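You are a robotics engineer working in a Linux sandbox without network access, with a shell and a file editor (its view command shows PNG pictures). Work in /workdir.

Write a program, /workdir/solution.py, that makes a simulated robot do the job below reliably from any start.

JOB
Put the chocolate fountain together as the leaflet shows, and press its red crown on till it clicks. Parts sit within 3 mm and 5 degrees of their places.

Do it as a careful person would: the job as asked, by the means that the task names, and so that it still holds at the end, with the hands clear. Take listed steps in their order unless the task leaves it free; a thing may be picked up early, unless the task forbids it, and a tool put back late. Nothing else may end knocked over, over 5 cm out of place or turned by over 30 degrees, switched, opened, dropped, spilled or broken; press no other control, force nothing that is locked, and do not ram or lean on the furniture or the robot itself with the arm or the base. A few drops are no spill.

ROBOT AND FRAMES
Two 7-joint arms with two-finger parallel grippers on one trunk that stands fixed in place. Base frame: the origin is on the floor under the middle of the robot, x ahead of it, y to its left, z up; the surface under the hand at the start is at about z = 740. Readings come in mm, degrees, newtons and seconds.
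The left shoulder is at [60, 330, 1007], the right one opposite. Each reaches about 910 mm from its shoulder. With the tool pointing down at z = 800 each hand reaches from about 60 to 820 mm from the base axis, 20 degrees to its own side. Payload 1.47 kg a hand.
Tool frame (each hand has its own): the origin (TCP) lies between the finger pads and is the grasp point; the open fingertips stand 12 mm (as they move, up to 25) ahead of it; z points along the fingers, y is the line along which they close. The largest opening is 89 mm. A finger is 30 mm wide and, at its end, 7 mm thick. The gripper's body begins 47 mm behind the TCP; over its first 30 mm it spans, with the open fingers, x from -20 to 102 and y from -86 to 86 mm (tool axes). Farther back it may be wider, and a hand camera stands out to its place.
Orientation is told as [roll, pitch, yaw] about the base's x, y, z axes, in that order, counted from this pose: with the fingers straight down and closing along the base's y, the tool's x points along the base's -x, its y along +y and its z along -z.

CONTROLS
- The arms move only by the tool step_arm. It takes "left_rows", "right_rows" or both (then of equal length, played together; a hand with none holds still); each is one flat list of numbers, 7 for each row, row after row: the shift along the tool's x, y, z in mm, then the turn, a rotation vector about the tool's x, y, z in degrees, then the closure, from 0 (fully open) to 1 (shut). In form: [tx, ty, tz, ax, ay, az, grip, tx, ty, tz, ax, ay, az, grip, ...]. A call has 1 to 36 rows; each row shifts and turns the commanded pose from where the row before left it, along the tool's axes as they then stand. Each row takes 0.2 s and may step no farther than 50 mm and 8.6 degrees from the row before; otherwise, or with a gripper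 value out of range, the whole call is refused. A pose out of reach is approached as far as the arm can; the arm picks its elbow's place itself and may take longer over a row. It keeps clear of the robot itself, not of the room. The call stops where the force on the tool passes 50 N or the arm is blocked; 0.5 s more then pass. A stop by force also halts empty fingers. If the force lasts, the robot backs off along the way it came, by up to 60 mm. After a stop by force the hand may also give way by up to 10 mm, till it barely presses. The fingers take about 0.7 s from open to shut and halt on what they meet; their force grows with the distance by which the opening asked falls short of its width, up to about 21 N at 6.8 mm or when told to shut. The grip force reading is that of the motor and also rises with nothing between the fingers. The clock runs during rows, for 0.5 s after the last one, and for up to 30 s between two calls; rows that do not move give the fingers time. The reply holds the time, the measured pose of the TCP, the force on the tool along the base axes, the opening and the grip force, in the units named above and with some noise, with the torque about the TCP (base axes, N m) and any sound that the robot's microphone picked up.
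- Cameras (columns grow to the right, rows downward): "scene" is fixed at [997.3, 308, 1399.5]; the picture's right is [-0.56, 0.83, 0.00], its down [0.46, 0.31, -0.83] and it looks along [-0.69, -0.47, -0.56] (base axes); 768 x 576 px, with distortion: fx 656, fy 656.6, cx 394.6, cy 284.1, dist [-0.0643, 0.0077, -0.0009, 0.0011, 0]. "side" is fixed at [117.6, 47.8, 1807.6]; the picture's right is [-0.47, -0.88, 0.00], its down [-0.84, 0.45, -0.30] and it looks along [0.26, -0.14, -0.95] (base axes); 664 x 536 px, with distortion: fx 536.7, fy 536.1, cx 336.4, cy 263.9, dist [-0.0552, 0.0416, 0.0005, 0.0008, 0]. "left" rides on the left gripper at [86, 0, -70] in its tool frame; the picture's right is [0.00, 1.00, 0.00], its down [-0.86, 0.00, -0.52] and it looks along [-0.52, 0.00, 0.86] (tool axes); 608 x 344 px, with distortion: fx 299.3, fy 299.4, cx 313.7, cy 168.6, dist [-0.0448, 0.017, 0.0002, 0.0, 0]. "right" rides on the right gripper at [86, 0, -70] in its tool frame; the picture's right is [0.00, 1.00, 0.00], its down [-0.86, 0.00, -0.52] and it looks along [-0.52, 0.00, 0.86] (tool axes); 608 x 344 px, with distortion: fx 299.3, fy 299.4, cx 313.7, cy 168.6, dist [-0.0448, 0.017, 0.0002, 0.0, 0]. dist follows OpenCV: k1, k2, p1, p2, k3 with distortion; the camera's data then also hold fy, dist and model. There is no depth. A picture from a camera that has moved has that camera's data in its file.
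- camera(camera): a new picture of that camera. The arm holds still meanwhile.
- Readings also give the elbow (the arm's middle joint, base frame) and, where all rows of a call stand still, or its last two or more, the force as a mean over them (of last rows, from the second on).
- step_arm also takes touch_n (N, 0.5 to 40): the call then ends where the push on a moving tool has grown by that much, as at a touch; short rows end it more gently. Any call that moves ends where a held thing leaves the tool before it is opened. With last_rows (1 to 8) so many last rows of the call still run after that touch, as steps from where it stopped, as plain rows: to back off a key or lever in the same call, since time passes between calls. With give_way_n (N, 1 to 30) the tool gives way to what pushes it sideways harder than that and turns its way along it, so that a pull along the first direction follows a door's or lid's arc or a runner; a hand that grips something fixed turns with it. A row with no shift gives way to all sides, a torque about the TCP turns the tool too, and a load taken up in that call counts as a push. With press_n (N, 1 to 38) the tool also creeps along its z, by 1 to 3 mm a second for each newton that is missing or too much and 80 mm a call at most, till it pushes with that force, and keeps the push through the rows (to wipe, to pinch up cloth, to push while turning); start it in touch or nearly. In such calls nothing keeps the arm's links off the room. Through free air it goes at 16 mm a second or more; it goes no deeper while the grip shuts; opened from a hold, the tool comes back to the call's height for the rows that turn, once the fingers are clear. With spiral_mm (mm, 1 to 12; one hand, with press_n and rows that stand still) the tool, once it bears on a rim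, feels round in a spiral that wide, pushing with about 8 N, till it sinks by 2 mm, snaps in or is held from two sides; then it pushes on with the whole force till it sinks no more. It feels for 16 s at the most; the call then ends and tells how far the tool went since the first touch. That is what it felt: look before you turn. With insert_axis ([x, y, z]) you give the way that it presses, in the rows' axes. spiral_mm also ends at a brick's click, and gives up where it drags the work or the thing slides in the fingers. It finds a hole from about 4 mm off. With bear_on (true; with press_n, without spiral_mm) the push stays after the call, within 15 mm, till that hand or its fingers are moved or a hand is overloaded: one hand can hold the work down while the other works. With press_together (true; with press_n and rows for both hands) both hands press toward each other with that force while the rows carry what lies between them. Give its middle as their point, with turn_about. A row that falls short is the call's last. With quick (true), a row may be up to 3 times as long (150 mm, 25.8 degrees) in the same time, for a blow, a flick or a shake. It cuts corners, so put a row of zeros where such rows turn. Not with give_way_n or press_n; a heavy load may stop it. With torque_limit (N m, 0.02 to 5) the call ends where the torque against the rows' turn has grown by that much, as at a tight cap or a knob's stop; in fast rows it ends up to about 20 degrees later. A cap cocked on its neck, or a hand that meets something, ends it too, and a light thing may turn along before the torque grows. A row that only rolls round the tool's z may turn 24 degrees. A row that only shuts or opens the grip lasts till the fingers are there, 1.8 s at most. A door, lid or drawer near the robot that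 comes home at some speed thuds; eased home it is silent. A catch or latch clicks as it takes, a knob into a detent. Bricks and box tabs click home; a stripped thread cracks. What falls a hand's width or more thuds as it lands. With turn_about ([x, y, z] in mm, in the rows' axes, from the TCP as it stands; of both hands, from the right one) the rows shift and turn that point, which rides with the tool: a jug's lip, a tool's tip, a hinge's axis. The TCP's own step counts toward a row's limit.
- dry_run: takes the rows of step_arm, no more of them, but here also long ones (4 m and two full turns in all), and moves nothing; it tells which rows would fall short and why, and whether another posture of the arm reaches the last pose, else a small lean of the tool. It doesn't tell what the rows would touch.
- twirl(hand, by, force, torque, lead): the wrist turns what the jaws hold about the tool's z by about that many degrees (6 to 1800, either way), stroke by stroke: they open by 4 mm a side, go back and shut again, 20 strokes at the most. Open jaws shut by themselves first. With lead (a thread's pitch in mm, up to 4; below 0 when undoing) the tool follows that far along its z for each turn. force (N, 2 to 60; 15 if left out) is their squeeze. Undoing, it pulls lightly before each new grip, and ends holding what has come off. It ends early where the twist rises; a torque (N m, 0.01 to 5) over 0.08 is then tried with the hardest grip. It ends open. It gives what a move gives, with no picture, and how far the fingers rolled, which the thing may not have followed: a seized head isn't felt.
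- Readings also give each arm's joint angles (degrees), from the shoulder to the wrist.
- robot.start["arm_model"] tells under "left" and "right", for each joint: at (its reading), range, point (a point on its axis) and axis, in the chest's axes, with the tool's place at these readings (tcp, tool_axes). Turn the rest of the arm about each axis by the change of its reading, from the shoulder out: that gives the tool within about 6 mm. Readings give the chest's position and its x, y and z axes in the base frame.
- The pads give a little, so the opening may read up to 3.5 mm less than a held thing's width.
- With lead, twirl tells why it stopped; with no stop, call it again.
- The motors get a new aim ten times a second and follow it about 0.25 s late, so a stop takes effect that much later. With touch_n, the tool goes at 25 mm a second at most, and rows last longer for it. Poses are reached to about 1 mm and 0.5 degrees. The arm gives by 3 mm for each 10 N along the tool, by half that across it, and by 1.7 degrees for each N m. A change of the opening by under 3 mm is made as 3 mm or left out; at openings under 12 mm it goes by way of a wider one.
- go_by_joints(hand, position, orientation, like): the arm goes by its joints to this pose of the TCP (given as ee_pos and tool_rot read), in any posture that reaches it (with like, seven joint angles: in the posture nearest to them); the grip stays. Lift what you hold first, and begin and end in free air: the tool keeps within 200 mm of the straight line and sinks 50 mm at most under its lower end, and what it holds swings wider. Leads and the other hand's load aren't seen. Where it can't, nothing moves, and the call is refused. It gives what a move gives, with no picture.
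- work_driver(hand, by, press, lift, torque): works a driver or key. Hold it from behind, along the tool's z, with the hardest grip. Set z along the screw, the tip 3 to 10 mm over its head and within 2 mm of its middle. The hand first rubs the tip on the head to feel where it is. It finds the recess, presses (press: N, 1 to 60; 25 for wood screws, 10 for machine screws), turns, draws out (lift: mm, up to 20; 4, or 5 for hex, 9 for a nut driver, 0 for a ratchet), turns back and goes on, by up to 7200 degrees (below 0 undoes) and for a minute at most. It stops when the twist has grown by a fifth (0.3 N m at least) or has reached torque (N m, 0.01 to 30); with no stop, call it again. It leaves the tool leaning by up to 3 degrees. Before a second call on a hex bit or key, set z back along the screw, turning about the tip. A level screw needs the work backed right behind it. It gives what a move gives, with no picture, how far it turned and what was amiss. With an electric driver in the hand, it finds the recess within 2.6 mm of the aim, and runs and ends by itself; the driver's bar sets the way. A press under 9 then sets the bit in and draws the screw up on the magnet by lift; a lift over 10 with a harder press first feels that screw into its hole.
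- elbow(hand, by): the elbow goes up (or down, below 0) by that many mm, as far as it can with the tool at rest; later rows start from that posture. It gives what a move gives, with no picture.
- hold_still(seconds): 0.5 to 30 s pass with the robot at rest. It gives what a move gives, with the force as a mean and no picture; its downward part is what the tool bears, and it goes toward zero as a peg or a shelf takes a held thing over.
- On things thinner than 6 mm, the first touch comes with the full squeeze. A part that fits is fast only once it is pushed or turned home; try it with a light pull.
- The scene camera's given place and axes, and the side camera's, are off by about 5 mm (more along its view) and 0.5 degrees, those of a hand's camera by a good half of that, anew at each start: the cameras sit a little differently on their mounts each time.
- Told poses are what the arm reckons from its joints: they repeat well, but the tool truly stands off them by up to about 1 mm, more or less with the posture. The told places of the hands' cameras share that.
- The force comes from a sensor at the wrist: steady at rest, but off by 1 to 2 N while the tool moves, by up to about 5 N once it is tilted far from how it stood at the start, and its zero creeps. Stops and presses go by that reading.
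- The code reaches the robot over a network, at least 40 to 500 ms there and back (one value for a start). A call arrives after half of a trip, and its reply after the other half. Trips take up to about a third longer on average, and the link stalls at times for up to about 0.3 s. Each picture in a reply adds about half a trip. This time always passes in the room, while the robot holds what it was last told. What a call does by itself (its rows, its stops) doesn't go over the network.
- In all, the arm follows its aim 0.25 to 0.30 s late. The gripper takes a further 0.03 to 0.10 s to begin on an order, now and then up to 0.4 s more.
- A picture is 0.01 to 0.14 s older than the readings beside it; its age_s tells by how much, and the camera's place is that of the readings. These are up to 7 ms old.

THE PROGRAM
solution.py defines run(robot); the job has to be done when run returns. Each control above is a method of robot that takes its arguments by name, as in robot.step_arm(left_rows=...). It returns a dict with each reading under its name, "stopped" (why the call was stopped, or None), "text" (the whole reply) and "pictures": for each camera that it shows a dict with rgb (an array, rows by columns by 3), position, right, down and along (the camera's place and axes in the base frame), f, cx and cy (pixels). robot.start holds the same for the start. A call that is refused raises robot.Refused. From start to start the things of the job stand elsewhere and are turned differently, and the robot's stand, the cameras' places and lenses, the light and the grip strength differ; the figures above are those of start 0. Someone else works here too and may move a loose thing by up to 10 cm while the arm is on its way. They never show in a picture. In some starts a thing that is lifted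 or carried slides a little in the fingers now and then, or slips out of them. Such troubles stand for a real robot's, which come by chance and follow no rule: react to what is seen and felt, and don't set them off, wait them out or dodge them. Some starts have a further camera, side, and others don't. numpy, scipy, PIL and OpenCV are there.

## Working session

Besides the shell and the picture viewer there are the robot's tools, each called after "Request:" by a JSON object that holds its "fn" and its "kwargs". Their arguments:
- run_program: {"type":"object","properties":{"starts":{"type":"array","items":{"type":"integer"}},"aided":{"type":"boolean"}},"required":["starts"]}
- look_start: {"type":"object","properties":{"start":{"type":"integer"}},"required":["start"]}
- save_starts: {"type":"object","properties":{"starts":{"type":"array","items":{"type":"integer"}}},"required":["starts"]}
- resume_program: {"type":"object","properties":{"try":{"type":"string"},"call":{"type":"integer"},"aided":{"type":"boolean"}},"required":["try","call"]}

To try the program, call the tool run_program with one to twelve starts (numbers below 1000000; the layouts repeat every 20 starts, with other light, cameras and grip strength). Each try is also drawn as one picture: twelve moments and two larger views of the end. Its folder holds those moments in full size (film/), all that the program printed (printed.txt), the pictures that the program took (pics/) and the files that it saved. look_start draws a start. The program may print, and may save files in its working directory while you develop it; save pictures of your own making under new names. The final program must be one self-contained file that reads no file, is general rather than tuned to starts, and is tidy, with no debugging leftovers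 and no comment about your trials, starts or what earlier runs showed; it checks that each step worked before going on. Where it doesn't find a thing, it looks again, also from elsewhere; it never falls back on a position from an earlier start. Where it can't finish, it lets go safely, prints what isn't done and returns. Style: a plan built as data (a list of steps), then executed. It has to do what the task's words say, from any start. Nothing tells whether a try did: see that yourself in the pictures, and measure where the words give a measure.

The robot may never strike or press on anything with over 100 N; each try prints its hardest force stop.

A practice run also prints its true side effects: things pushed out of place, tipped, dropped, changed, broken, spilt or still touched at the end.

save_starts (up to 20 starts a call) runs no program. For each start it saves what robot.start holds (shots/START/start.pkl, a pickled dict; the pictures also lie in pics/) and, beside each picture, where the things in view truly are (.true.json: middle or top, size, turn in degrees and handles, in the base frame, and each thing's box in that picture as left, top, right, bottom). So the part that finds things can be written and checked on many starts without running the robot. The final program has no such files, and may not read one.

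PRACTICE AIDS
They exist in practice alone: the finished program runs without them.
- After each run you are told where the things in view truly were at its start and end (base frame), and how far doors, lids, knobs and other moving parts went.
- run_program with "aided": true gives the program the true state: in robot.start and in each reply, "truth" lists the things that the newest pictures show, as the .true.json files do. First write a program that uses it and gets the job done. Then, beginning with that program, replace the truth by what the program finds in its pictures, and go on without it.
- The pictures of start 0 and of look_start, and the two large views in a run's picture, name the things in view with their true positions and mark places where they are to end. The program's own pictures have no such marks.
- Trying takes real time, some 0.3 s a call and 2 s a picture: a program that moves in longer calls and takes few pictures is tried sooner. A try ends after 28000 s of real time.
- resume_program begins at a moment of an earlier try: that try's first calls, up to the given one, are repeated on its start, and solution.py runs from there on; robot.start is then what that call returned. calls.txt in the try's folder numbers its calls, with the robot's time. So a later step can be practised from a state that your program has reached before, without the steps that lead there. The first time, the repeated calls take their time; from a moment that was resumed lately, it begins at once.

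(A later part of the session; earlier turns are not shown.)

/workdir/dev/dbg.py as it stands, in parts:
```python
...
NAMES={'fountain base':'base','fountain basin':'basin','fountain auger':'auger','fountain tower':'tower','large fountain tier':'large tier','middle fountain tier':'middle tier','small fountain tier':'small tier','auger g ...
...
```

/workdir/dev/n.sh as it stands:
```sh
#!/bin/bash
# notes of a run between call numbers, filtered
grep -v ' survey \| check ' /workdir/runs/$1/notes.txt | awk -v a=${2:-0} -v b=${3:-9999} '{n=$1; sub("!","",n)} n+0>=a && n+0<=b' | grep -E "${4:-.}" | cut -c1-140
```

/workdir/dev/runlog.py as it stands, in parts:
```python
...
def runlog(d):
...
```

```bash
cd /workdir; for s in 41 44 49; do echo "-- $s"; dev/n.sh 023_start$s 0 999 'slipped|again|closed|STOP |slide .* \[.*[2-9]\.[0-9]' | grep -v bring | cut -c1-110 | head -32; done; cat > dev/tr.py <<'E'
from runlog import *
r=runlog(sys.argv[1]); last=None
for c,st in r.raw[1:]:
    for t in st.get('truth',[]):
        if NAMES.get(t['name'])==sys.argv[2] and st['n']>=int(sys.argv[3]):
            s=f"{t['centre']} tilt {t['tilt']} z {t['foot_top_z']}"
            if s!=last: print(st['n'],s)
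            last=s
E
cd dev; python tr.py 023_start41 'middle tier' 220 | head; python tr.py 023_start49 'middle tier' 200 | head;  python tr.py 023_start41 'basin' 55 | head -5
```

```text
-- 41
53 120s again auger [535.5 215.4 750.0] 0.31 err [-2.5 4.4]
62 137s closed 25.2 [0.30 0.40 0.50]
!65 go_by_joints STOP stopped (left hand): the held thing left the tool; the commanded pose is now the measure
66 144s slipped basin [433.3 103.7 870.3]
70 151s again basin [433.3 91.2 740.0] 0.68 err [-0.71 0.19]
78 166s closed 24.8 [0.40 0.20 0.40]
101 206s closed 22.8 [0.40 0.60 0.30]
138 262s closed 33.6 [-0.10 0.50 0.20]
179 340s closed 55.6 [-0.10 1.5 1.7]
!180 step_arm STOP stopped in row 6 (right hand): the held thing left the tool; the commanded pose is now the 
183 346s slipped large tier [321.3 -204.6 810.4]
187 352s again large tier [325.5 -204.6 740.0] 0.57 err [1.5 -0.64]
195 366s closed 55.6 [-0.30 1.4 2.8]
202 376s slide large tier [0.05 0.79 -3.5]
211 398s slide large tier [-0.11 -0.32 -2.3]
227 432s closed 48.0 [0.40 0.00 0.10]
!230 go_by_joints STOP stopped (right hand): the held thing left the tool; the commanded pose is now the measu
231 439s slipped middle tier [501.0 -296.9 922.6]
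235 445s again middle tier [551.3 -384.9 740.0] 0.33 err [0.30 -0.90]
243 458s again crown [560.0 -371.9 740.0] 0.10 err [-15.0 -19.9]
245 460s again crown [555.9 -392.8 740.0] 0.11 err [-19.1 -40.8]
247 463s again crown [555.9 -392.8 740.0] 0.11 err [-19.1 -40.8]
252 472s again crown [455.2 -250.3 740.0] 0.12 err [-119.8 101.7]
276 513s again crown [449.9 -235.5 740.0] 0.10 err [-125.1 116.5]
281 526s again crown [555.9 -392.8 740.0] 0.10 err [-19.1 -40.8]
283 528s again crown [555.9 -392.8 740.0] 0.12 err [-19.1 -40.8]
285 530s again crown [555.9 -392.8 740.0] 0.12 err [-19.1 -40.8]
290 539s again crown [455.2 -246.1 740.0] 0.12 err [-119.8 105.9]
314 581s again crown [450.0 -235.3 740.0] 0.11 err [-125.0 116.7]
-- 44
60 121s closed 23.9 [-0.20 0.30 0.20]
88 158s closed 23.7 [-0.20 0.00 -0.20]
90 161s slide auger [0.09 0.39 2.7]
124 201s closed 34.1 [0.10 -0.30 -0.20]
158 263s closed 53.6 [0.60 0.40 0.20]
192 322s closed 47.6 [0.40 0.10 0.10]
!193 step_arm STOP stopped in row 5 (right hand): the held thing left the tool; the commanded pose is now the 
196 327s slipped middle tier [351.7 -429.6 809.9]
201 335s again middle tier [351.7 -429.6 740.0] 0.55 err [-0.31 0.45]
210 348s closed 47.6 [0.00 0.20 0.20]
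241 396s closed 43.9 [0.30 0.30 0.20]
272 441s closed 55.9 [0.50 0.20 0.20]
274 443s slide crown [0.19 -0.84 2.8]
318 536s spiral  it sank and bears again, or is held fro
346 572s again guide [510.4 -431.1 740.0] 0.45 err [-0.59 1.9]
354 584s closed 15.6 [0.30 0.40 0.30]
-- 49
58 112s closed 25.2 [-0.60 -0.10 2.6]
!59 step_arm STOP stopped in row 6 (left hand): the held thing left the tool; the commanded pose is now the me
62 116s slipped basin [384.8 220.1 809.8]
66 122s again basin [384.8 220.1 740.0] 0.68 err [-0.21 1.1]
74 133s closed 23.9 [0.10 -0.20 0.20]
91 162s spiral it sank and bears again, or is held from
106 180s closed 22.9 [0.30 -0.10 0.40]
134 213s closed 33.1 [0.60 -0.50 0.50]
174 277s closed 53.6 [-0.10 -0.10 -0.10]
209 333s closed 50.0 [-0.60 -0.10 0.00]
!210 step_arm STOP stopped in row 5 (right hand): the held thing left the tool; the commanded pose is now the 
213 337s slipped middle tier [496.4 -321.3 809.7]
217 344s again middle tier [500.6 -321.3 740.0] 0.57 err [2.6 -0.33]
225 355s closed 47.5 [-0.10 0.20 0.10]
!228 go_by_joints STOP stopped (right hand): the held thing left the tool; the commanded pose is now the measu
229 361s slipped middle tier [609.9 -175.9 957.0]
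233 366s again middle tier [757.6 -171.6 740.0] 0.13 err [124.6 8.4]
236 369s again middle tier [765.8 -180.1 740.0] 0.14 err [132.8 -0.08]
239 373s again middle tier [748.9 -175.9 740.0] 0.13 err [115.9 4.1]
243 378s again middle tier [748.7 -175.9 740.0] 0.13 err [115.7 4.1]
267 410s again middle tier [251.9 321.1 740.0] 0.18 err [-381.1 501.1]
272 422s again middle tier [757.1 -171.7 740.0] 0.15 err [124.1 8.3]
275 426s again middle tier [748.7 -175.9 740.0] 0.15 err [115.7 4.1]
278 430s again middle tier [769.7 -323.1 740.0] 0.16 err [136.7 -143.1]
283 437s again middle tier [748.7 -175.9 740.0] 0.14 err [115.7 4.1]
306 469s again middle tier [251.9 324.5 740.0] 0.17 err [-381.1 504.5]
222 [376.0, -434.0, 755.0] tilt 0 z [740.0, 771.0]
229 [376.0, -435.0, 826.0] tilt 0 z [810.0, 841.0]
235 [551.0, -384.0, 772.0] tilt 20 z [734.0, 810.0]
203 [497.0, -321.0, 755.0] tilt 0 z [740.0, 771.0]
212 [498.0, -321.0, 755.0] tilt 0 z [740.0, 771.0]
227 [498.0, -320.0, 826.0] tilt 0 z [810.0, 841.0]
233 [633.0, -180.0, 755.0] tilt 0 z [740.0, 771.0]
57 [386.0, 216.0, 758.0] tilt 0 z [740.0, 777.0]
64 [387.0, 216.0, 829.0] tilt 0 z [810.0, 847.0]
70 [434.0, 91.0, 758.0] tilt 0 z [740.0, 777.0]
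80 [433.0, 91.0, 828.0] tilt 0 z [809.0, 846.0]
83 [513.0, -74.0, 879.0] tilt 0 z [861.0, 898.0]
```

View /workdir/runs/023_start41/film.png

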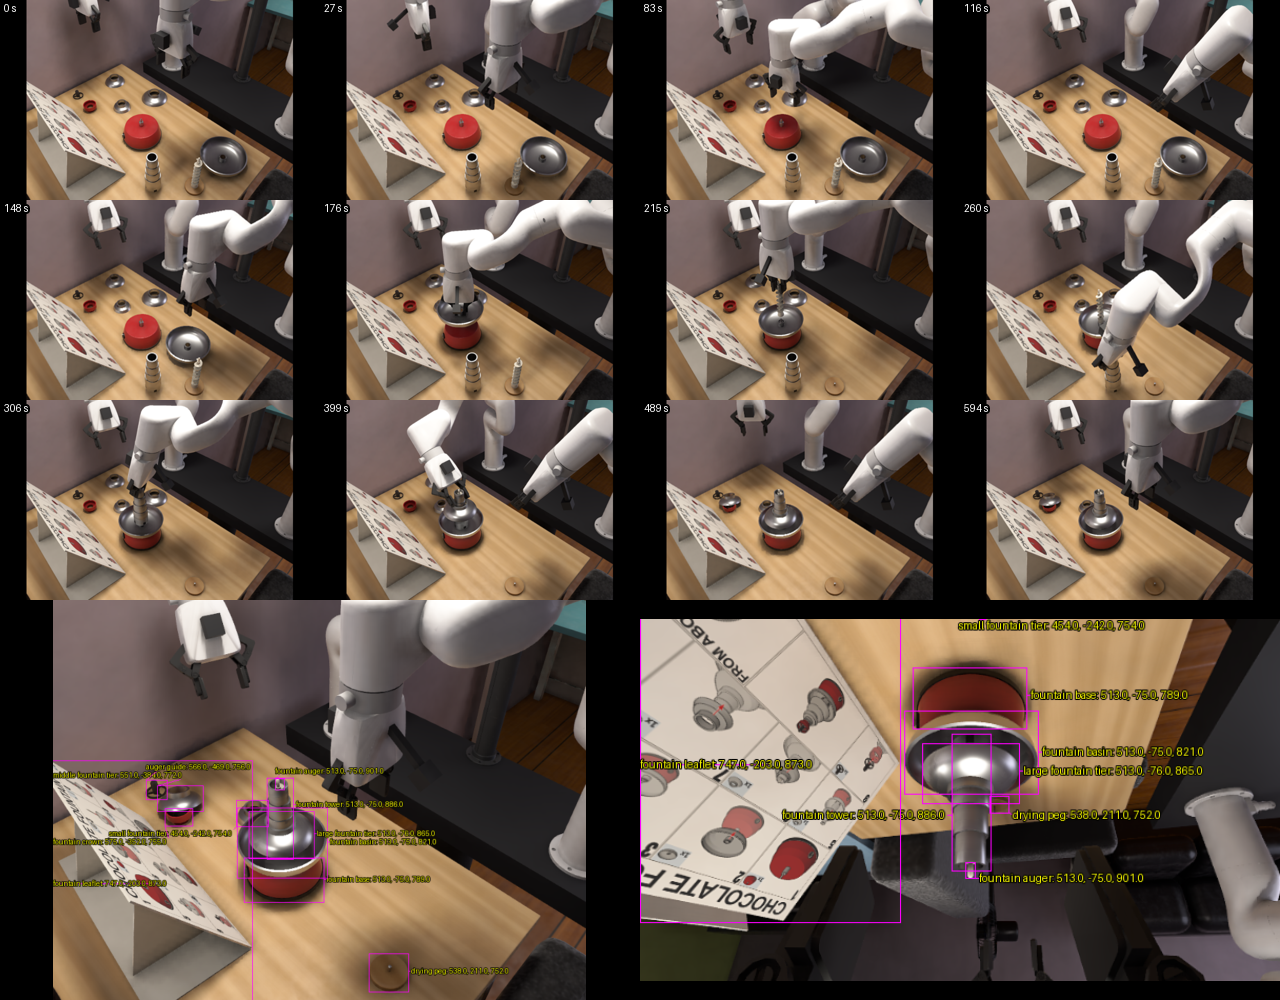

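```bash
cd /workdir; dev/n.sh 023_start42 0 999 | awk '/choose guide/{p=1} p' | grep -E 'load|lower|stack crown|seated|RECOVER' | cut -c1-125 | head -40; for s in 41 42 43 44 45 46 48 49; do echo -n "$s: "; dev/n.sh 023_start$s 0 999 'lower|choose|spiral' | tr -d '[]' | awk '/choose/{printf " | %s", substr($4,1,3)} /lower/{if($6+0>3) printf " %d",$6} /spiral/{printf " S"}'; echo; done
```

```text
371 607s load guide 0.63 0.10 err [0.16 -0.13 0.43] tilt 0
376 610s stack crown [430.6 -4.3 954.0] ([0.35 -2.1 0.34] [1.7 -1.9 1.1]) err [0.62 -2.3]
376 610s load guide 0.45 0.10 err [-0.48 -0.11 0.65] tilt 0
383 616s stack crown [429.6 -2.6 954.0] ([-0.78 0.01 0.61] [0.44 -0.10 0.72]) err [-0.40 -0.59]
383 616s load guide 0.39 0.08 err [-1.4 -0.86 1.2] tilt 0
383 616s lower [-0.01 -2.2 15.7] [-0.20 0.50 0.20]
394 626s stack crown [429.6 -2.9 954.0] ([-0.77 -0.09 0.63] [0.29 -0.19 0.53]) err [-0.39 -0.93]
394 626s load guide 0.37 0.12 err [-0.04 0.00 0.23] tilt 0
394 626s lower [0.38 3.0 14.7] [-0.10 0.40 0.30]
400 631s stack crown [429.5 -2.7 954.0] ([-0.82 -0.01 0.66] [0.13 -0.10 0.25]) err [-0.47 -0.73]
400 631s load guide 0.38 0.06 err [-0.44 -1.1 0.74] tilt 0
400 631s lower [0.06 -2.3 15.2] [-0.20 0.20 0.30]
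406 636s stack crown [429.6 -2.6 954.0] ([-0.74 -0.02 0.60] [0.32 -0.04 0.56]) err [-0.45 -0.63]
406 636s load guide 0.37 0.17 err [-0.38 -0.20 0.23] tilt 0
406 636s lower [2.0 2.5 14.7] [-0.10 0.10 0.60]
418 646s stack crown [429.6 -2.7 954.0] ([-0.74 0.07 0.63] [0.45 -0.10 0.77]) err [-0.35 -0.68]
418 646s load guide 0.40 0.56 err [-1.5 -0.70 1.3] tilt 0
418 646s lower [-2.2 -0.89 15.8] [-0.10 0.20 0.70]
425 652s stack crown [429.7 -2.7 954.0] ([-0.57 -0.24 0.52] [0.62 -0.22 0.76]) err [-0.31 -0.66]
425 652s load guide 0.40 0.23 err [0.45 -0.62 0.39] tilt 1
425 652s lower [3.8 -0.02 14.9] [-0.10 0.20 0.60]
437 663s stack crown [429.7 -2.8 954.0] ([-0.62 0.05 0.63] [0.29 -0.07 0.34]) err [-0.25 -0.78]
437 663s load guide 0.37 0.40 err [-0.05 -0.29 0.64] tilt 0
437 663s lower [-0.70 2.5 15.1] [-0.10 0.10 0.00]
444 669s stack crown [429.5 -2.7 954.0] ([-0.73 -0.06 0.63] [0.17 -0.05 0.28]) err [-0.48 -0.72]
444 669s load guide 0.41 0.09 err [-0.20 0.14 0.46] tilt 1
444 669s lower [-0.71 -2.1 15.0] [0.10 0.40 0.40]
453 677s stack crown [429.5 -2.9 954.0] ([-0.77 -0.29 0.60] [0.05 -0.22 0.14]) err [-0.47 -0.86]
453 677s load guide 0.39 0.38 err [-0.06 -0.69 0.51] tilt 1
453 677s lower [2.5 1.2 15.0] [-0.10 0.10 0.20]
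459 682s stack crown [429.6 -2.7 954.0] ([-0.73 0.01 0.62] [0.06 0.00 0.20]) err [-0.40 -0.71]
459 682s load guide 0.39 0.70 err [-0.37 -0.60 0.56] tilt 1
459 682s lower [-2.8 1.0 15.1] [-0.50 0.30 0.40]
471 693s stack crown [429.3 -2.5 954.0] ([-0.84 -0.07 0.50] [0.12 0.03 0.40]) err [-0.66 -0.50]
471 693s load guide 0.39 0.14 err [0.07 0.30 0.32] tilt 0
471 693s lower [1.7 -2.2 14.8] [-0.10 0.40 0.30]
479 700s stack crown [429.5 -2.9 954.0] ([-0.82 -0.11 0.67] [0.10 -0.15 0.40]) err [-0.50 -0.87]
479 700s load guide 0.36 0.15 err [-0.10 0.00 0.50] tilt 0
479 700s lower [0.39 2.8 15.0] [0.00 0.20 0.20]
485 705s stack crown [429.6 -2.6 954.0] ([-0.71 0.04 0.60] [0.16 0.05 0.29]) err [-0.42 -0.58]
41:  | bas | bas | aug | tow | lar | lar | mid | mid
42:  | bas | aug | tow | lar | mid | sma 33 34 S 34 34 S 34 34 S 34 34 S | cro 11 S | gui 15 14 15 14 15 14 15 15 15 15 14 15 15 15 14 15 | gui
43:  | bas | aug | tow | lar 32 S | mid | sma | cro | gui | gui
44:  | bas | aug 16 | tow | lar | mid | mid | sma | cro 11 S 11 11 S 11 11 S | gui | gui
45:  | bas | aug | tow | lar | mid | sma | cro | gui
46:  | bas | aug | tow | lar | mid | sma | cro 11 S 11 11 S 11 11 S 10 11 S 11 11 S 11 | gui
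48:  | bas | aug | tow | lar | lar | mid | sma | cro | gui
49:  | bas | bas 19 S | aug | tow | lar | mid | mid
```

```bash
cd /workdir && ls && wc -l src/*.py dev/*.py && cat dev/mk2.sh dev/run.py dev/s2.py dev/dbg.py
```

```text
dev
pics
runs
shots
solution.py
src
start0
tools_common.py
    18 src/a_head.py
    97 src/b_geom.py
   101 src/c_shapes.py
    82 src/d_parts.py
   233 src/e_vision.py
   236 src/f_arms.py
    66 src/g_plan.py
   106 src/h_motion.py
   178 src/i_sight.py
   358 src/j_work.py
    28 dev/armov.py
    68 dev/bundle.py
     7 dev/chk.py
    64 dev/dbg.py
    12 dev/e1.py
    17 dev/e2.py
    26 dev/e3.py
    33 dev/e4.py
    25 dev/e5.py
    18 dev/e6.py
    37 dev/e7.py
    15 dev/e8.py
     2 dev/ed.py
    10 dev/g1.py
     8 dev/g2.py
    10 dev/g3.py
    23 dev/ins.py
    21 dev/kin0.py
    48 dev/lib0.py
     6 dev/mkr.py
    11 dev/mont.py
     5 dev/r1.py
    12 dev/r2.py
    18 dev/rect.py
    41 dev/rel.py
    12 dev/run.py
    23 dev/runlog.py
    23 dev/s1.py
    14 dev/s2.py
    87 dev/shapes.py
  1475 dev/sol.py
    14 dev/t2.py
    12 dev/t3.py
    20 dev/t_cam.py
    37 dev/t_reach.py
     9 dev/t_seek.py
     8 dev/tr.py
    17 dev/v1.py
    49 dev/vis.py
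    11 dev/x1.py
  3851 total
#!/bin/bash
cd /workdir; cat src/*.py > dev/sol.py; cat dev/sol.py "$@" > solution.py


def run(robot):
    assembler = Assembler(robot)
    try:
        assembler.survey()
        assembler.carry_out(PLAN)
    except (Setback, robot.Refused) as reason:
        print(f"Stopping: {reason}.")
    assembler.withdraw(PLAN)
    undone = [f"{step.action} the {step.part}" for step in assembler.pending(PLAN)]
    print(f"Not done: {', '.join(undone)}." if undone else "The fountain is together, and its crown has clicked.")
def run(robot):
    global ATTEMPTS
    ATTEMPTS=4
    a=Debug(robot)
    try:
        a.survey()
        for n,b in a.bodies.items(): a.note('survey',n,b.pose.p)
        a.note('mounts',[(p.p,turn_vector(p.R)) for p in a.mounts.values()],a.room.wall)
        a.carry_out(PLAN)
        print('DONE')
    except Setback as e: a.say(f'!GAVE UP {e}')
    except Exception: a.say('!'+traceback.format_exc()[-600:])
    a.save()
    a.withdraw(PLAN)

# ---- development wrapper
import pickle, traceback
np.set_printoptions(precision=1, suppress=True, linewidth=200)
NAMES={'fountain base':'base','fountain basin':'basin','fountain auger':'auger','fountain tower':'tower','large fountain tier':'large tier','middle fountain tier':'middle tier','small fountain tier':'small tier','auger guide':'guide','fountain crown':'crown','drying peg':'peg','fountain leaflet':'leaflet'}
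PP=lambda p:(p.p,p.R)
class Debug(Assembler):
    def __init__(self, robot, snap=None):
        self.n=0; self.log=[]; self.truth={}; self.marks=[]; self.snaps={}; self.lines=[]
        if snap: robot.start.update({k:v for k,v in snap['state'].items() if k not in robot.start})
        super().__init__(robot); self.keep(robot.start)
        self.log.append((None,{k:v for k,v in robot.start.items() if k not in('pictures','text')}))
        for c in robot.start.get('pictures') or []: self.log.append((c,self.small(c,robot.start)))
        if snap:
            self.n=snap['n']; self.bodies.update({n:Body(n,Pose(*p)) for n,p in snap['bodies'].items()}); self.stack[:]=[self.bodies[n] for n in snap['stack']]
            self.mounts.update({h:Pose(*p) for h,p in snap['mounts'].items()}); self.room.wall=snap['wall']; self.closure=snap['closure']; self.lost=set(snap['lost']); self.hand=snap['hand']; self.grasp=snap['grasp'] and Grasp(*snap['grasp']); self.origin=snap['origin']; self.pressed=set(snap.get('pressed',()))
            self.load={h:b and Body(b[0],Pose(*b[1])) for h,b in snap['load'].items()}; self.clicks=snap['clicks']
    def small(self,c,st):
        d={k:v for k,v in st.items() if k not in('pictures','text','arm_model')}; p=dict(st['pictures'][c]); p['rgb']=cv2.imencode('.png',p['rgb'])[1]; d['pictures']={c:p}; d['n']=self.n; return d
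    def keep(self,st):
        for t in st.get('truth') or []:
            n=NAMES.get(t['name'],t['name']); o=self.truth.get(n); self.truth[n]=t
            held=[b.name for b in self.load.values() if b]
            if o and n not in held and t['foot_top_z'][0]<790 and not o.get('held') and (length(np.subtract(o['centre'],t['centre']))>4 or abs(o['tilt']-t['tilt'])>4): self.say(f"!{self.n} MOVED {n} {o['centre']} -> {t['centre']} tilt {t['tilt']}")
            t['held']=n in held
    def say(self,s):
        self.lines.append(s)
        if s[0]=='!' or VERBOSE: print(s)
    def call(self,control,**a):
        r=super().call(control,**a); self.n+=1
        if control=='camera': self.keep(self.state); self.log.append((a['camera'],self.small(a['camera'],self.state)))
        if r and 'as much as was asked' not in r and 'it sank' not in r: self.say(f'!{self.n} {control} STOP {r[:110]}')
        h=re.search(r'heard:.*',self.state['text'])
        if h: self.say(('' if 'snap' in h.group(0) else '!')+f'{self.n} {h.group(0)[:80]}')
        return r
    def note(self,*w):
        def f(x):
            if isinstance(x,(float,np.floating)): return f'{x:.2f}' if abs(x)<10 else f'{x:.1f}'
            if isinstance(x,np.ndarray): return '['+' '.join(f'{v:.2f}' if abs(v)<1 else f'{v:.1f}' for v in x.ravel())+']'
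            if isinstance(x,(list,tuple)): return '('+' '.join(map(f,x))+')'
            return str(x)
        s=' '.join(map(f,w))
        t=self.truth.get(w[1]) if len(w)>1 and isinstance(w[1],str) else None
        if t and w[0] in('survey','confirm','again','stack','check'): s+=' err '+f(w[2][:2]-t['centre'][:2])
        if t and w[0] in('seated',): s+=f" TRUE {f(np.subtract(t['centre'],self.truth['base']['centre'])[:2])} {t['foot_top_z'][0]-740} tilt {t['tilt']}"
        if t and w[0]=='load':
            for h,b in self.load.items():
                if b and b.name==w[1]: s+=' err '+f(Body(b.name,self.tool(h)@b.pose).middle-t['centre'])+f" tilt {t['tilt']}"
        self.say(f"{self.n} {self.state['clock']:.0f}s {s}")
        self.marks.append((len(self.log),w[0],{n:PP(b.pose) for n,b in self.bodies.items()},{h:b and (b.name,PP(b.pose)) for h,b in self.load.items()},{h:PP(p) for h,p in self.mounts.items()}))
        self.snap()
    def snap(self):
        self.snaps[self.n]=dict(n=self.n,bodies={n:PP(b.pose) for n,b in self.bodies.items()},stack=[b.name for b in self.stack],mounts={h:PP(p) for h,p in self.mounts.items()},wall=self.room.wall,closure=dict(self.closure),lost=set(self.lost),hand=self.hand,grasp=self.grasp and tuple(vars(self.grasp).values()),origin=self.origin,pressed=set(self.pressed),clicks=self.clicks,
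            load={h:b and (b.name,PP(b.pose)) for h,b in self.load.items()},state={k:v for k,v in self.state.items() if k not in('pictures','text','truth')})
    def recover(self,step):
        self.lines.append(f'!{self.n} RECOVER {sys.exc_info()[1]}'); super().recover(step)
    def save(self):
        pickle.dump((self.log,self.marks),open('log.pkl','wb')); pickle.dump(self.snaps,open('snaps.pkl','wb')); open('notes.txt','w').write('\n'.join(self.lines)+'\n')
import sys
VERBOSE=False
_bring=Assembler.bring
def bring(self,point,*a,**k):
    d=point-self.held.p; r=_bring(self,point,*a,**k); self.lines.append(f"{self.n} bring {self.load[self.hand].name} by {np.round(d,1)} miss {np.round(self.held.p-point,2)} lean {self.held.lean:.2f} {'STOP' if r else ''}"); return r
Debug.bring=bring
```

```bash
cd /workdir && cat src/a_head.py src/b_geom.py src/c_shapes.py src/d_parts.py
```

```text
"""Puts the chocolate fountain together and presses its crown on.

Every part is a solid of revolution, found by fitting its outline to the edges in the hand cameras' pictures.
The arms' postures and ways are planned against a model of the table, the wall, the leaflet and the parts.
Lengths are in mm, forces in N, angles in degrees unless a name says otherwise.
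"""
import re
from contextlib import contextmanager, suppress
from dataclasses import dataclass
from itertools import product

import cv2
import numpy as np
from scipy import ndimage
from scipy.sparse.csgraph import dijkstra
from scipy.spatial.distance import cdist
from scipy.spatial.transform import Rotation

# ---------------------------------------------------------------------------------------------------- geometry

HANDS = ("left", "right")
TABLE_Z = 740.0
UP = np.array([0.0, 0.0, 1.0])
TOOL_DOWN = np.diag([-1.0, 1.0, -1.0])


def other_hand(hand):
    return HANDS[1 - HANDS.index(hand)]


def turn(vector):
    """The rotation matrix of a rotation vector in degrees."""
    return Rotation.from_rotvec(vector, degrees=True).as_matrix()


def turn_vector(matrix):
    return Rotation.from_matrix(matrix).as_rotvec(degrees=True)


def about_vertical(angles):
    return turn(np.multiply.outer(angles, UP))


def aligning(axis, wanted):
    """The smallest rotation that takes the one unit vector to the other."""
    normal = np.cross(axis, wanted)
    angle = np.arctan2(length(normal), np.sum(axis * wanted, -1))
    return turn(unit(normal) * np.degrees(angle)[..., None])


def length(vectors):
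    return np.sqrt(np.sum(np.square(vectors), -1))


def unit(vectors):
    return vectors / np.maximum(length(vectors), 1e-9)[..., None]


def grid(*ranges):
    return np.stack(np.meshgrid(*ranges, indexing="ij"), -1).reshape(-1, len(ranges)).astype(float)


def span(reach, step):
    return np.arange(-int(reach / step), int(reach / step) + 1) * step


def ramp(value, low, high):
    return np.clip((value - low) / (high - low), 0, 1).astype(np.float32)


def box_distance(points, low, high):
    beyond = np.maximum(np.subtract(low, points), np.subtract(points, high))
    return length(np.maximum(beyond, 0)) + np.minimum(beyond.max(-1), 0)


@dataclass
class Pose:
    """A place and its axes, or an array of them."""
    p: np.ndarray
    R: np.ndarray

    def __matmul__(self, other):
        return Pose(self.p + (self.R @ other.p[..., None])[..., 0], self.R @ other.R)

    def __getitem__(self, index):
        return Pose(self.p[index], self.R[index])

    def inverse(self):
        return Pose(-self.R.T @ self.p, self.R.T)

    def shifted(self, by):
        return Pose(self.p + by, self.R)

    def outward(self, points):
        return points @ np.swapaxes(self.R, -1, -2) + (self.p if self.p.ndim == 1 else self.p[..., None, :])

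    def inward(self, points):
        return (points - self.p) @ self.R

    @property
    def axis(self):
        return self.R[..., 2]

    @property
    def lean(self):
        return np.degrees(np.arccos(np.clip(self.R[..., 2, 2], -1, 1)))


def upright(x, y, z=TABLE_Z):
    return Pose(np.array([x, y, z], float), np.eye(3))


ORIGIN = upright(0, 0, 0)


# ------------------------------------------------------------------------------------------------------- parts

def ring(radius, height, angles):
    return np.stack(np.broadcast_arrays(radius * np.cos(angles), radius * np.sin(angles), height), -1)


class Shape:
    """A solid of revolution. Each loop runs anticlockwise in (radius, height); a third number marks a crease.

    bulk: cylinders (radius, bottom, top) that enclose it. helix: (radius, bottom, top, pitch) of a screw flight.
    mirror: the height up to which it mirrors the table, so that its colour tells nothing.
    """

    def __init__(self, colour, loops, bulk, helix=None, mirror=0):
        self.colour, self.bulk, self.helix, self.mirror = colour, np.array(bulk, float), helix, mirror
        corners = [np.array([corner[:2] for corner in loop], float) for loop in loops]
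        self.crease = np.array([len(corner) > 2 for loop in loops for corner in loop])
        self.start = np.vstack(corners)
        self.run = np.vstack([np.roll(c, -1, 0) - c for c in corners])
        self.normal = unit(self.run[:, ::-1] * [1, -1])
        self.normal_before = unit(np.vstack([c - np.roll(c, 1, 0) for c in corners])[:, ::-1] * [1, -1])
        self.radius, self.height = self.bulk[:, 0].max(), self.bulk[:, 2].max()
        self.reach = np.hypot(self.radius, self.height / 2)

    def edges(self, eye, spacing):
        """Points and tangents of the creases and contours seen from the eye, and probes just off the surface."""
        found = []
        distance, bearing = np.hypot(eye[0], eye[1]) + 1e-6, np.arctan2(eye[1], eye[0])
        for (r, z), run, normal, before, crease in zip(self.start, self.run, self.normal, self.normal_before,
                                                       self.crease):
            if r > 1:
                angles = np.linspace(0, 2 * np.pi, int(np.clip(2 * np.pi * r / spacing, 10, 100)), endpoint=False)
                sight = np.stack([distance * np.cos(angles - bearing) - r, np.full_like(angles, eye[2] - z)], -1)
                facing, faced = sight @ normal > 0, sight @ before > 0
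                angles = angles[(facing | faced) if crease else (facing != faced)]
                off = 0.4 * unit(normal + before)
                found.append((ring(r, z, angles), ring(1, 0, angles + np.pi / 2), ring(r + off[0], z + off[1], angles)))
            size = np.hypot(*run)
            if normal[0] > 0.1 and size > 3:
                cosine = (normal[0] * r + normal[1] * (z - eye[2])) / (normal[0] * distance)
                if abs(cosine) < 0.95:
                    foreshortened = size * distance / np.hypot(distance, eye[2] - z)
                    count = int(np.clip(foreshortened / spacing, 1, 30))
                    share, sign = grid((np.arange(count) + 0.5) / count, [-1, 1]).T
                    angles, rs, zs = bearing + sign * np.arccos(cosine), r + share * run[0], z + share * run[1]
                    found.append((ring(rs, zs, angles), ring(*run / size, angles),
                                  ring(rs + 0.4 * normal[0], zs + 0.4 * normal[1], angles)))
        if self.helix:
            radius, bottom, top, pitch = self.helix
            found = [[column[np.abs(2 * line[0][:, 2] - top - bottom) > top - bottom] for column in line]
                     for line in found]
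            angles = np.arange(0, 2 * np.pi * (top - bottom) / pitch, max(spacing / radius, 0.3))
            angles = angles[np.cos(angles - bearing) > -0.3]
            points = ring(radius, bottom + angles * pitch / (2 * np.pi), angles)
            found.append((points, unit(ring(radius, pitch / (2 * np.pi), angles + np.pi / 2)), points))
        return [np.vstack(column) for column in zip(*found)]

    def skin(self, eye):
        """Points spread over the surface that faces the eye."""
        area = np.cumsum(length(self.run) * (self.start[:, 0] + self.run[:, 0] / 2))
        count = np.arange(160)
        side = np.searchsorted(area, (count + 0.5) / 160 * area[-1])
        r, z = (self.start[side] + self.run[side] * (0.2 + 0.6 * (count * 0.755 % 1))[:, None]
                + 0.4 * self.normal[side]).T
        points = ring(r, z, count * 2.4)
        facing = np.sum(ring(*self.normal[side].T, count * 2.4) * unit(eye - points), 1) > 0.15
        return points[facing & (z >= self.mirror)]

    def hides(self, points, eye):
        """Which of the points lie behind this solid."""
        sight = eye - points
        rise = np.where(np.abs(self.run[:, 1]) < 0.05, 0.05, self.run[:, 1])
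        slope = self.run[:, 0] / rise
        r0, dr = self.start[:, 0] + slope * (points[:, 2:] - self.start[:, 1]), slope * sight[:, 2:]
        a = np.sum(sight[:, :2] ** 2, 1)[:, None] - dr ** 2
        b = np.sum(sight[:, :2] * points[:, :2], 1)[:, None] - r0 * dr
        c = np.sum(points[:, :2] ** 2, 1)[:, None] - r0 ** 2
        hidden = np.zeros(len(points), bool)
        with np.errstate(invalid="ignore", divide="ignore"):
            root = np.sqrt(b * b - a * c)
            for t in ((-b - root) / a, (-b + root) / a):
                share = (points[:, 2:] + t * sight[:, 2:] - self.start[:, 1]) / rise
                hidden |= np.any((t > 0) & (t < 1) & (share >= 0) & (share <= 1), 1)
        return hidden

    def distance(self, points):
        """Distance from the enclosing cylinders, below zero inside."""
        r, z = np.hypot(points[..., 0], points[..., 1])[..., None], points[..., 2:]
        side, end = r - self.bulk[:, 0], np.maximum(self.bulk[:, 1] - z, z - self.bulk[:, 2])
        outside = np.hypot(np.maximum(side, 0), np.maximum(end, 0))
        return np.min(outside + np.minimum(np.maximum(side, end), 0), -1)

    def balls(self):
        """Balls (x, y, z, radius) that roughly enclose it."""
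        size = min(self.radius, self.height / 2)
        centres = np.outer(np.linspace(size, self.height - size, int(self.height / size)), UP)
        if self.radius > size:
            around = np.linspace(0, 2 * np.pi, int(4 * self.radius / size), endpoint=False)
            centres = np.vstack([centres[:1], ring(self.radius - size, size, around)])
        return np.column_stack([centres, np.full(len(centres), size + 3)])


class Board:
    """The leaflet on its stand, which leans back from a front edge on the table; used like a Shape."""

    colour, radius, height, reach = "grey", 232.0, 265.0, 267.0
    foot, rise, across = np.array([-96.5, 0, 0]), np.array([152.5, 0, 265]), np.array([0, 210.0, 0])
    normal = unit(np.cross(rise, across))

    def spots(self, shares):
        return self.foot + np.outer(shares[:, 0], self.rise) + np.outer(shares[:, 1], self.across)

    def edges(self, eye, spacing):
        ends, sides = grid([0, 1], np.linspace(-1, 1, 40)), grid(np.linspace(0, 1, 30), [-1, 1])
        points = self.spots(np.vstack([ends, sides]))
        tangents = unit(np.repeat([self.across, self.rise], [len(ends), len(sides)], 0))
        return points, tangents, points + unit(eye - points)

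    def skin(self, eye):
        points = self.spots(grid(np.linspace(0.03, 0.97, 9), np.linspace(-0.97, 0.97, 12)))
        return points + unit(eye - points)

    def hides(self, points, eye):
        sight = eye - points
        t = (self.foot - points) @ self.normal / (sight @ self.normal + 1e-9)
        met = points + t[:, None] * sight
        return (t > 0) & (t < 1) & (np.abs(met[:, 1]) < self.across[1]) & (met[:, 2] > 0) & (met[:, 2] < self.height)

    def distance(self, points):
        corner = self.across - self.foot
        return np.maximum((points - self.foot) @ self.normal, box_distance(points, -corner, corner + self.height * UP))


C = "crease"
SHAPES = {
    "leaflet": Board(),
    "base": Shape("red", [[(0, 0), (75.6, 0, C), (76, 13.4), (73.7, 13.5, C), (69.6, 38.8), (61.6, 61.5, C),
                           (8.4, 62, C), (8.2, 82.3), (7, 84, C), (2.8, 84), (2.8, 97), (2, 98.5), (0, 98.5)]],
                  [(88, 0, 42), (69, 42, 63), (8.4, 63, 85), (3, 85, 99)]),
    "basin": Shape("grey", [[(10.5, 0), (58, 0), (69.6, 7.5), (78.5, 16.7), (81.6, 27.4), (83, 35.6, C), (78.8, 37, C),
                             (78.2, 26.5), (73, 14), (57, 3.7), (12.4, 3.7, C), (12.3, 18), (10.3, 21, C), (9.1, 21, C),
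                             (9.1, 1.3)]],
                   [(74, 0, 10), (84, 10, 37)]),
    "auger": Shape("any", [[(3.5, 0), (11.8, 0, C), (11.8, 4.4), (7.5, 16), (4.8, 16), (4.8, 136.5, C), (2.9, 136.5),
                            (2.9, 152), (1.5, 154), (0, 154), (0, 14), (3.5, 14)]],
                   [(12, 0, 139), (3, 139, 154)], helix=(11.7, 12, 135, 17.5)),
    "tower": Shape("grey", [[(14, 0), (25.7, 0, C), (25.6, 61.7, C), (22.7, 61.5, C), (22.6, 94, C), (19.8, 94, C),
                             (19.6, 126.2, C), (16.9, 126.2, C), (16.6, 160, C), (13.1, 160, C), (13.1, 1)]],
                   [(26, 0, 62), (23, 62, 94), (20, 94, 127), (17, 127, 160)], mirror=110),
    "large tier": Shape("grey", [[(59.7, 0, C), (56.8, 6.6), (46.9, 16), (27.8, 22, C), (27.9, 34, C), (23.3, 34, C),
                                  (23.4, 20.2, C), (43, 14), (53, 6), (56, 0)]],
                        [(60, 0, 12), (48, 12, 21), (28, 21, 34)]),
    "middle tier": Shape("grey", [[(49.7, 0, C), (45.7, 7.2), (40.2, 13.3), (24.7, 18.7, C), (24.8, 31, C),
                                   (20.3, 31, C), (20.5, 17.1, C), (35, 12), (43, 6), (46, 0)]],
                         [(50, 0, 11), (42, 11, 18), (25, 18, 31)]),
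    "small tier": Shape("grey", [[(39.8, 0, C), (34, 11.1, C), (21.9, 16.1, C), (21.9, 28, C), (17.3, 28, C),
                                  (17.5, 14.1, C), (31, 8), (36, 0)]],
                        [(40, 0, 12), (22, 12, 28)]),
    "crown": Shape("red", [[(18, 0), (19.6, 0, C), (19.8, 9.9, C), (27.4, 12.7, C), (27.4, 29.7, C), (25.4, 30, C),
                            (24.9, 16, C), (13.1, 16, C), (13.1, 12), (17.2, 12), (17.2, 1)]],
                   [(20, 0, 10), (28, 10, 30)]),
    "guide": Shape("grey", [[(20, 0, C), (24, 0, C), (24.1, 3, C), (19.8, 3, C)],
                            [(4, 0), (7.5, 0), (7.5, 30.3), (5.9, 32.6, C), (0, 32.6), (0, 20), (4, 20)]],
                   [(24, 0, 4), (8, 4, 33)]),
    "peg": Shape("any", [[(0, 0), (31.8, 0, C), (31.8, 9, C), (0, 9)]], [(32, 0, 10), (3, 10, 24)]),
}


class Body:
    """A thing and where it is; the pose's origin is the middle of its bottom."""

    def __init__(self, name, pose):
        self.name, self.shape, self.pose = name, SHAPES[name], pose

    @property
    def middle(self):
        return self.pose.p + self.pose.axis * self.shape.height / 2

    @property
    def top(self):
        return self.pose.p + self.pose.axis * self.shape.height
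```

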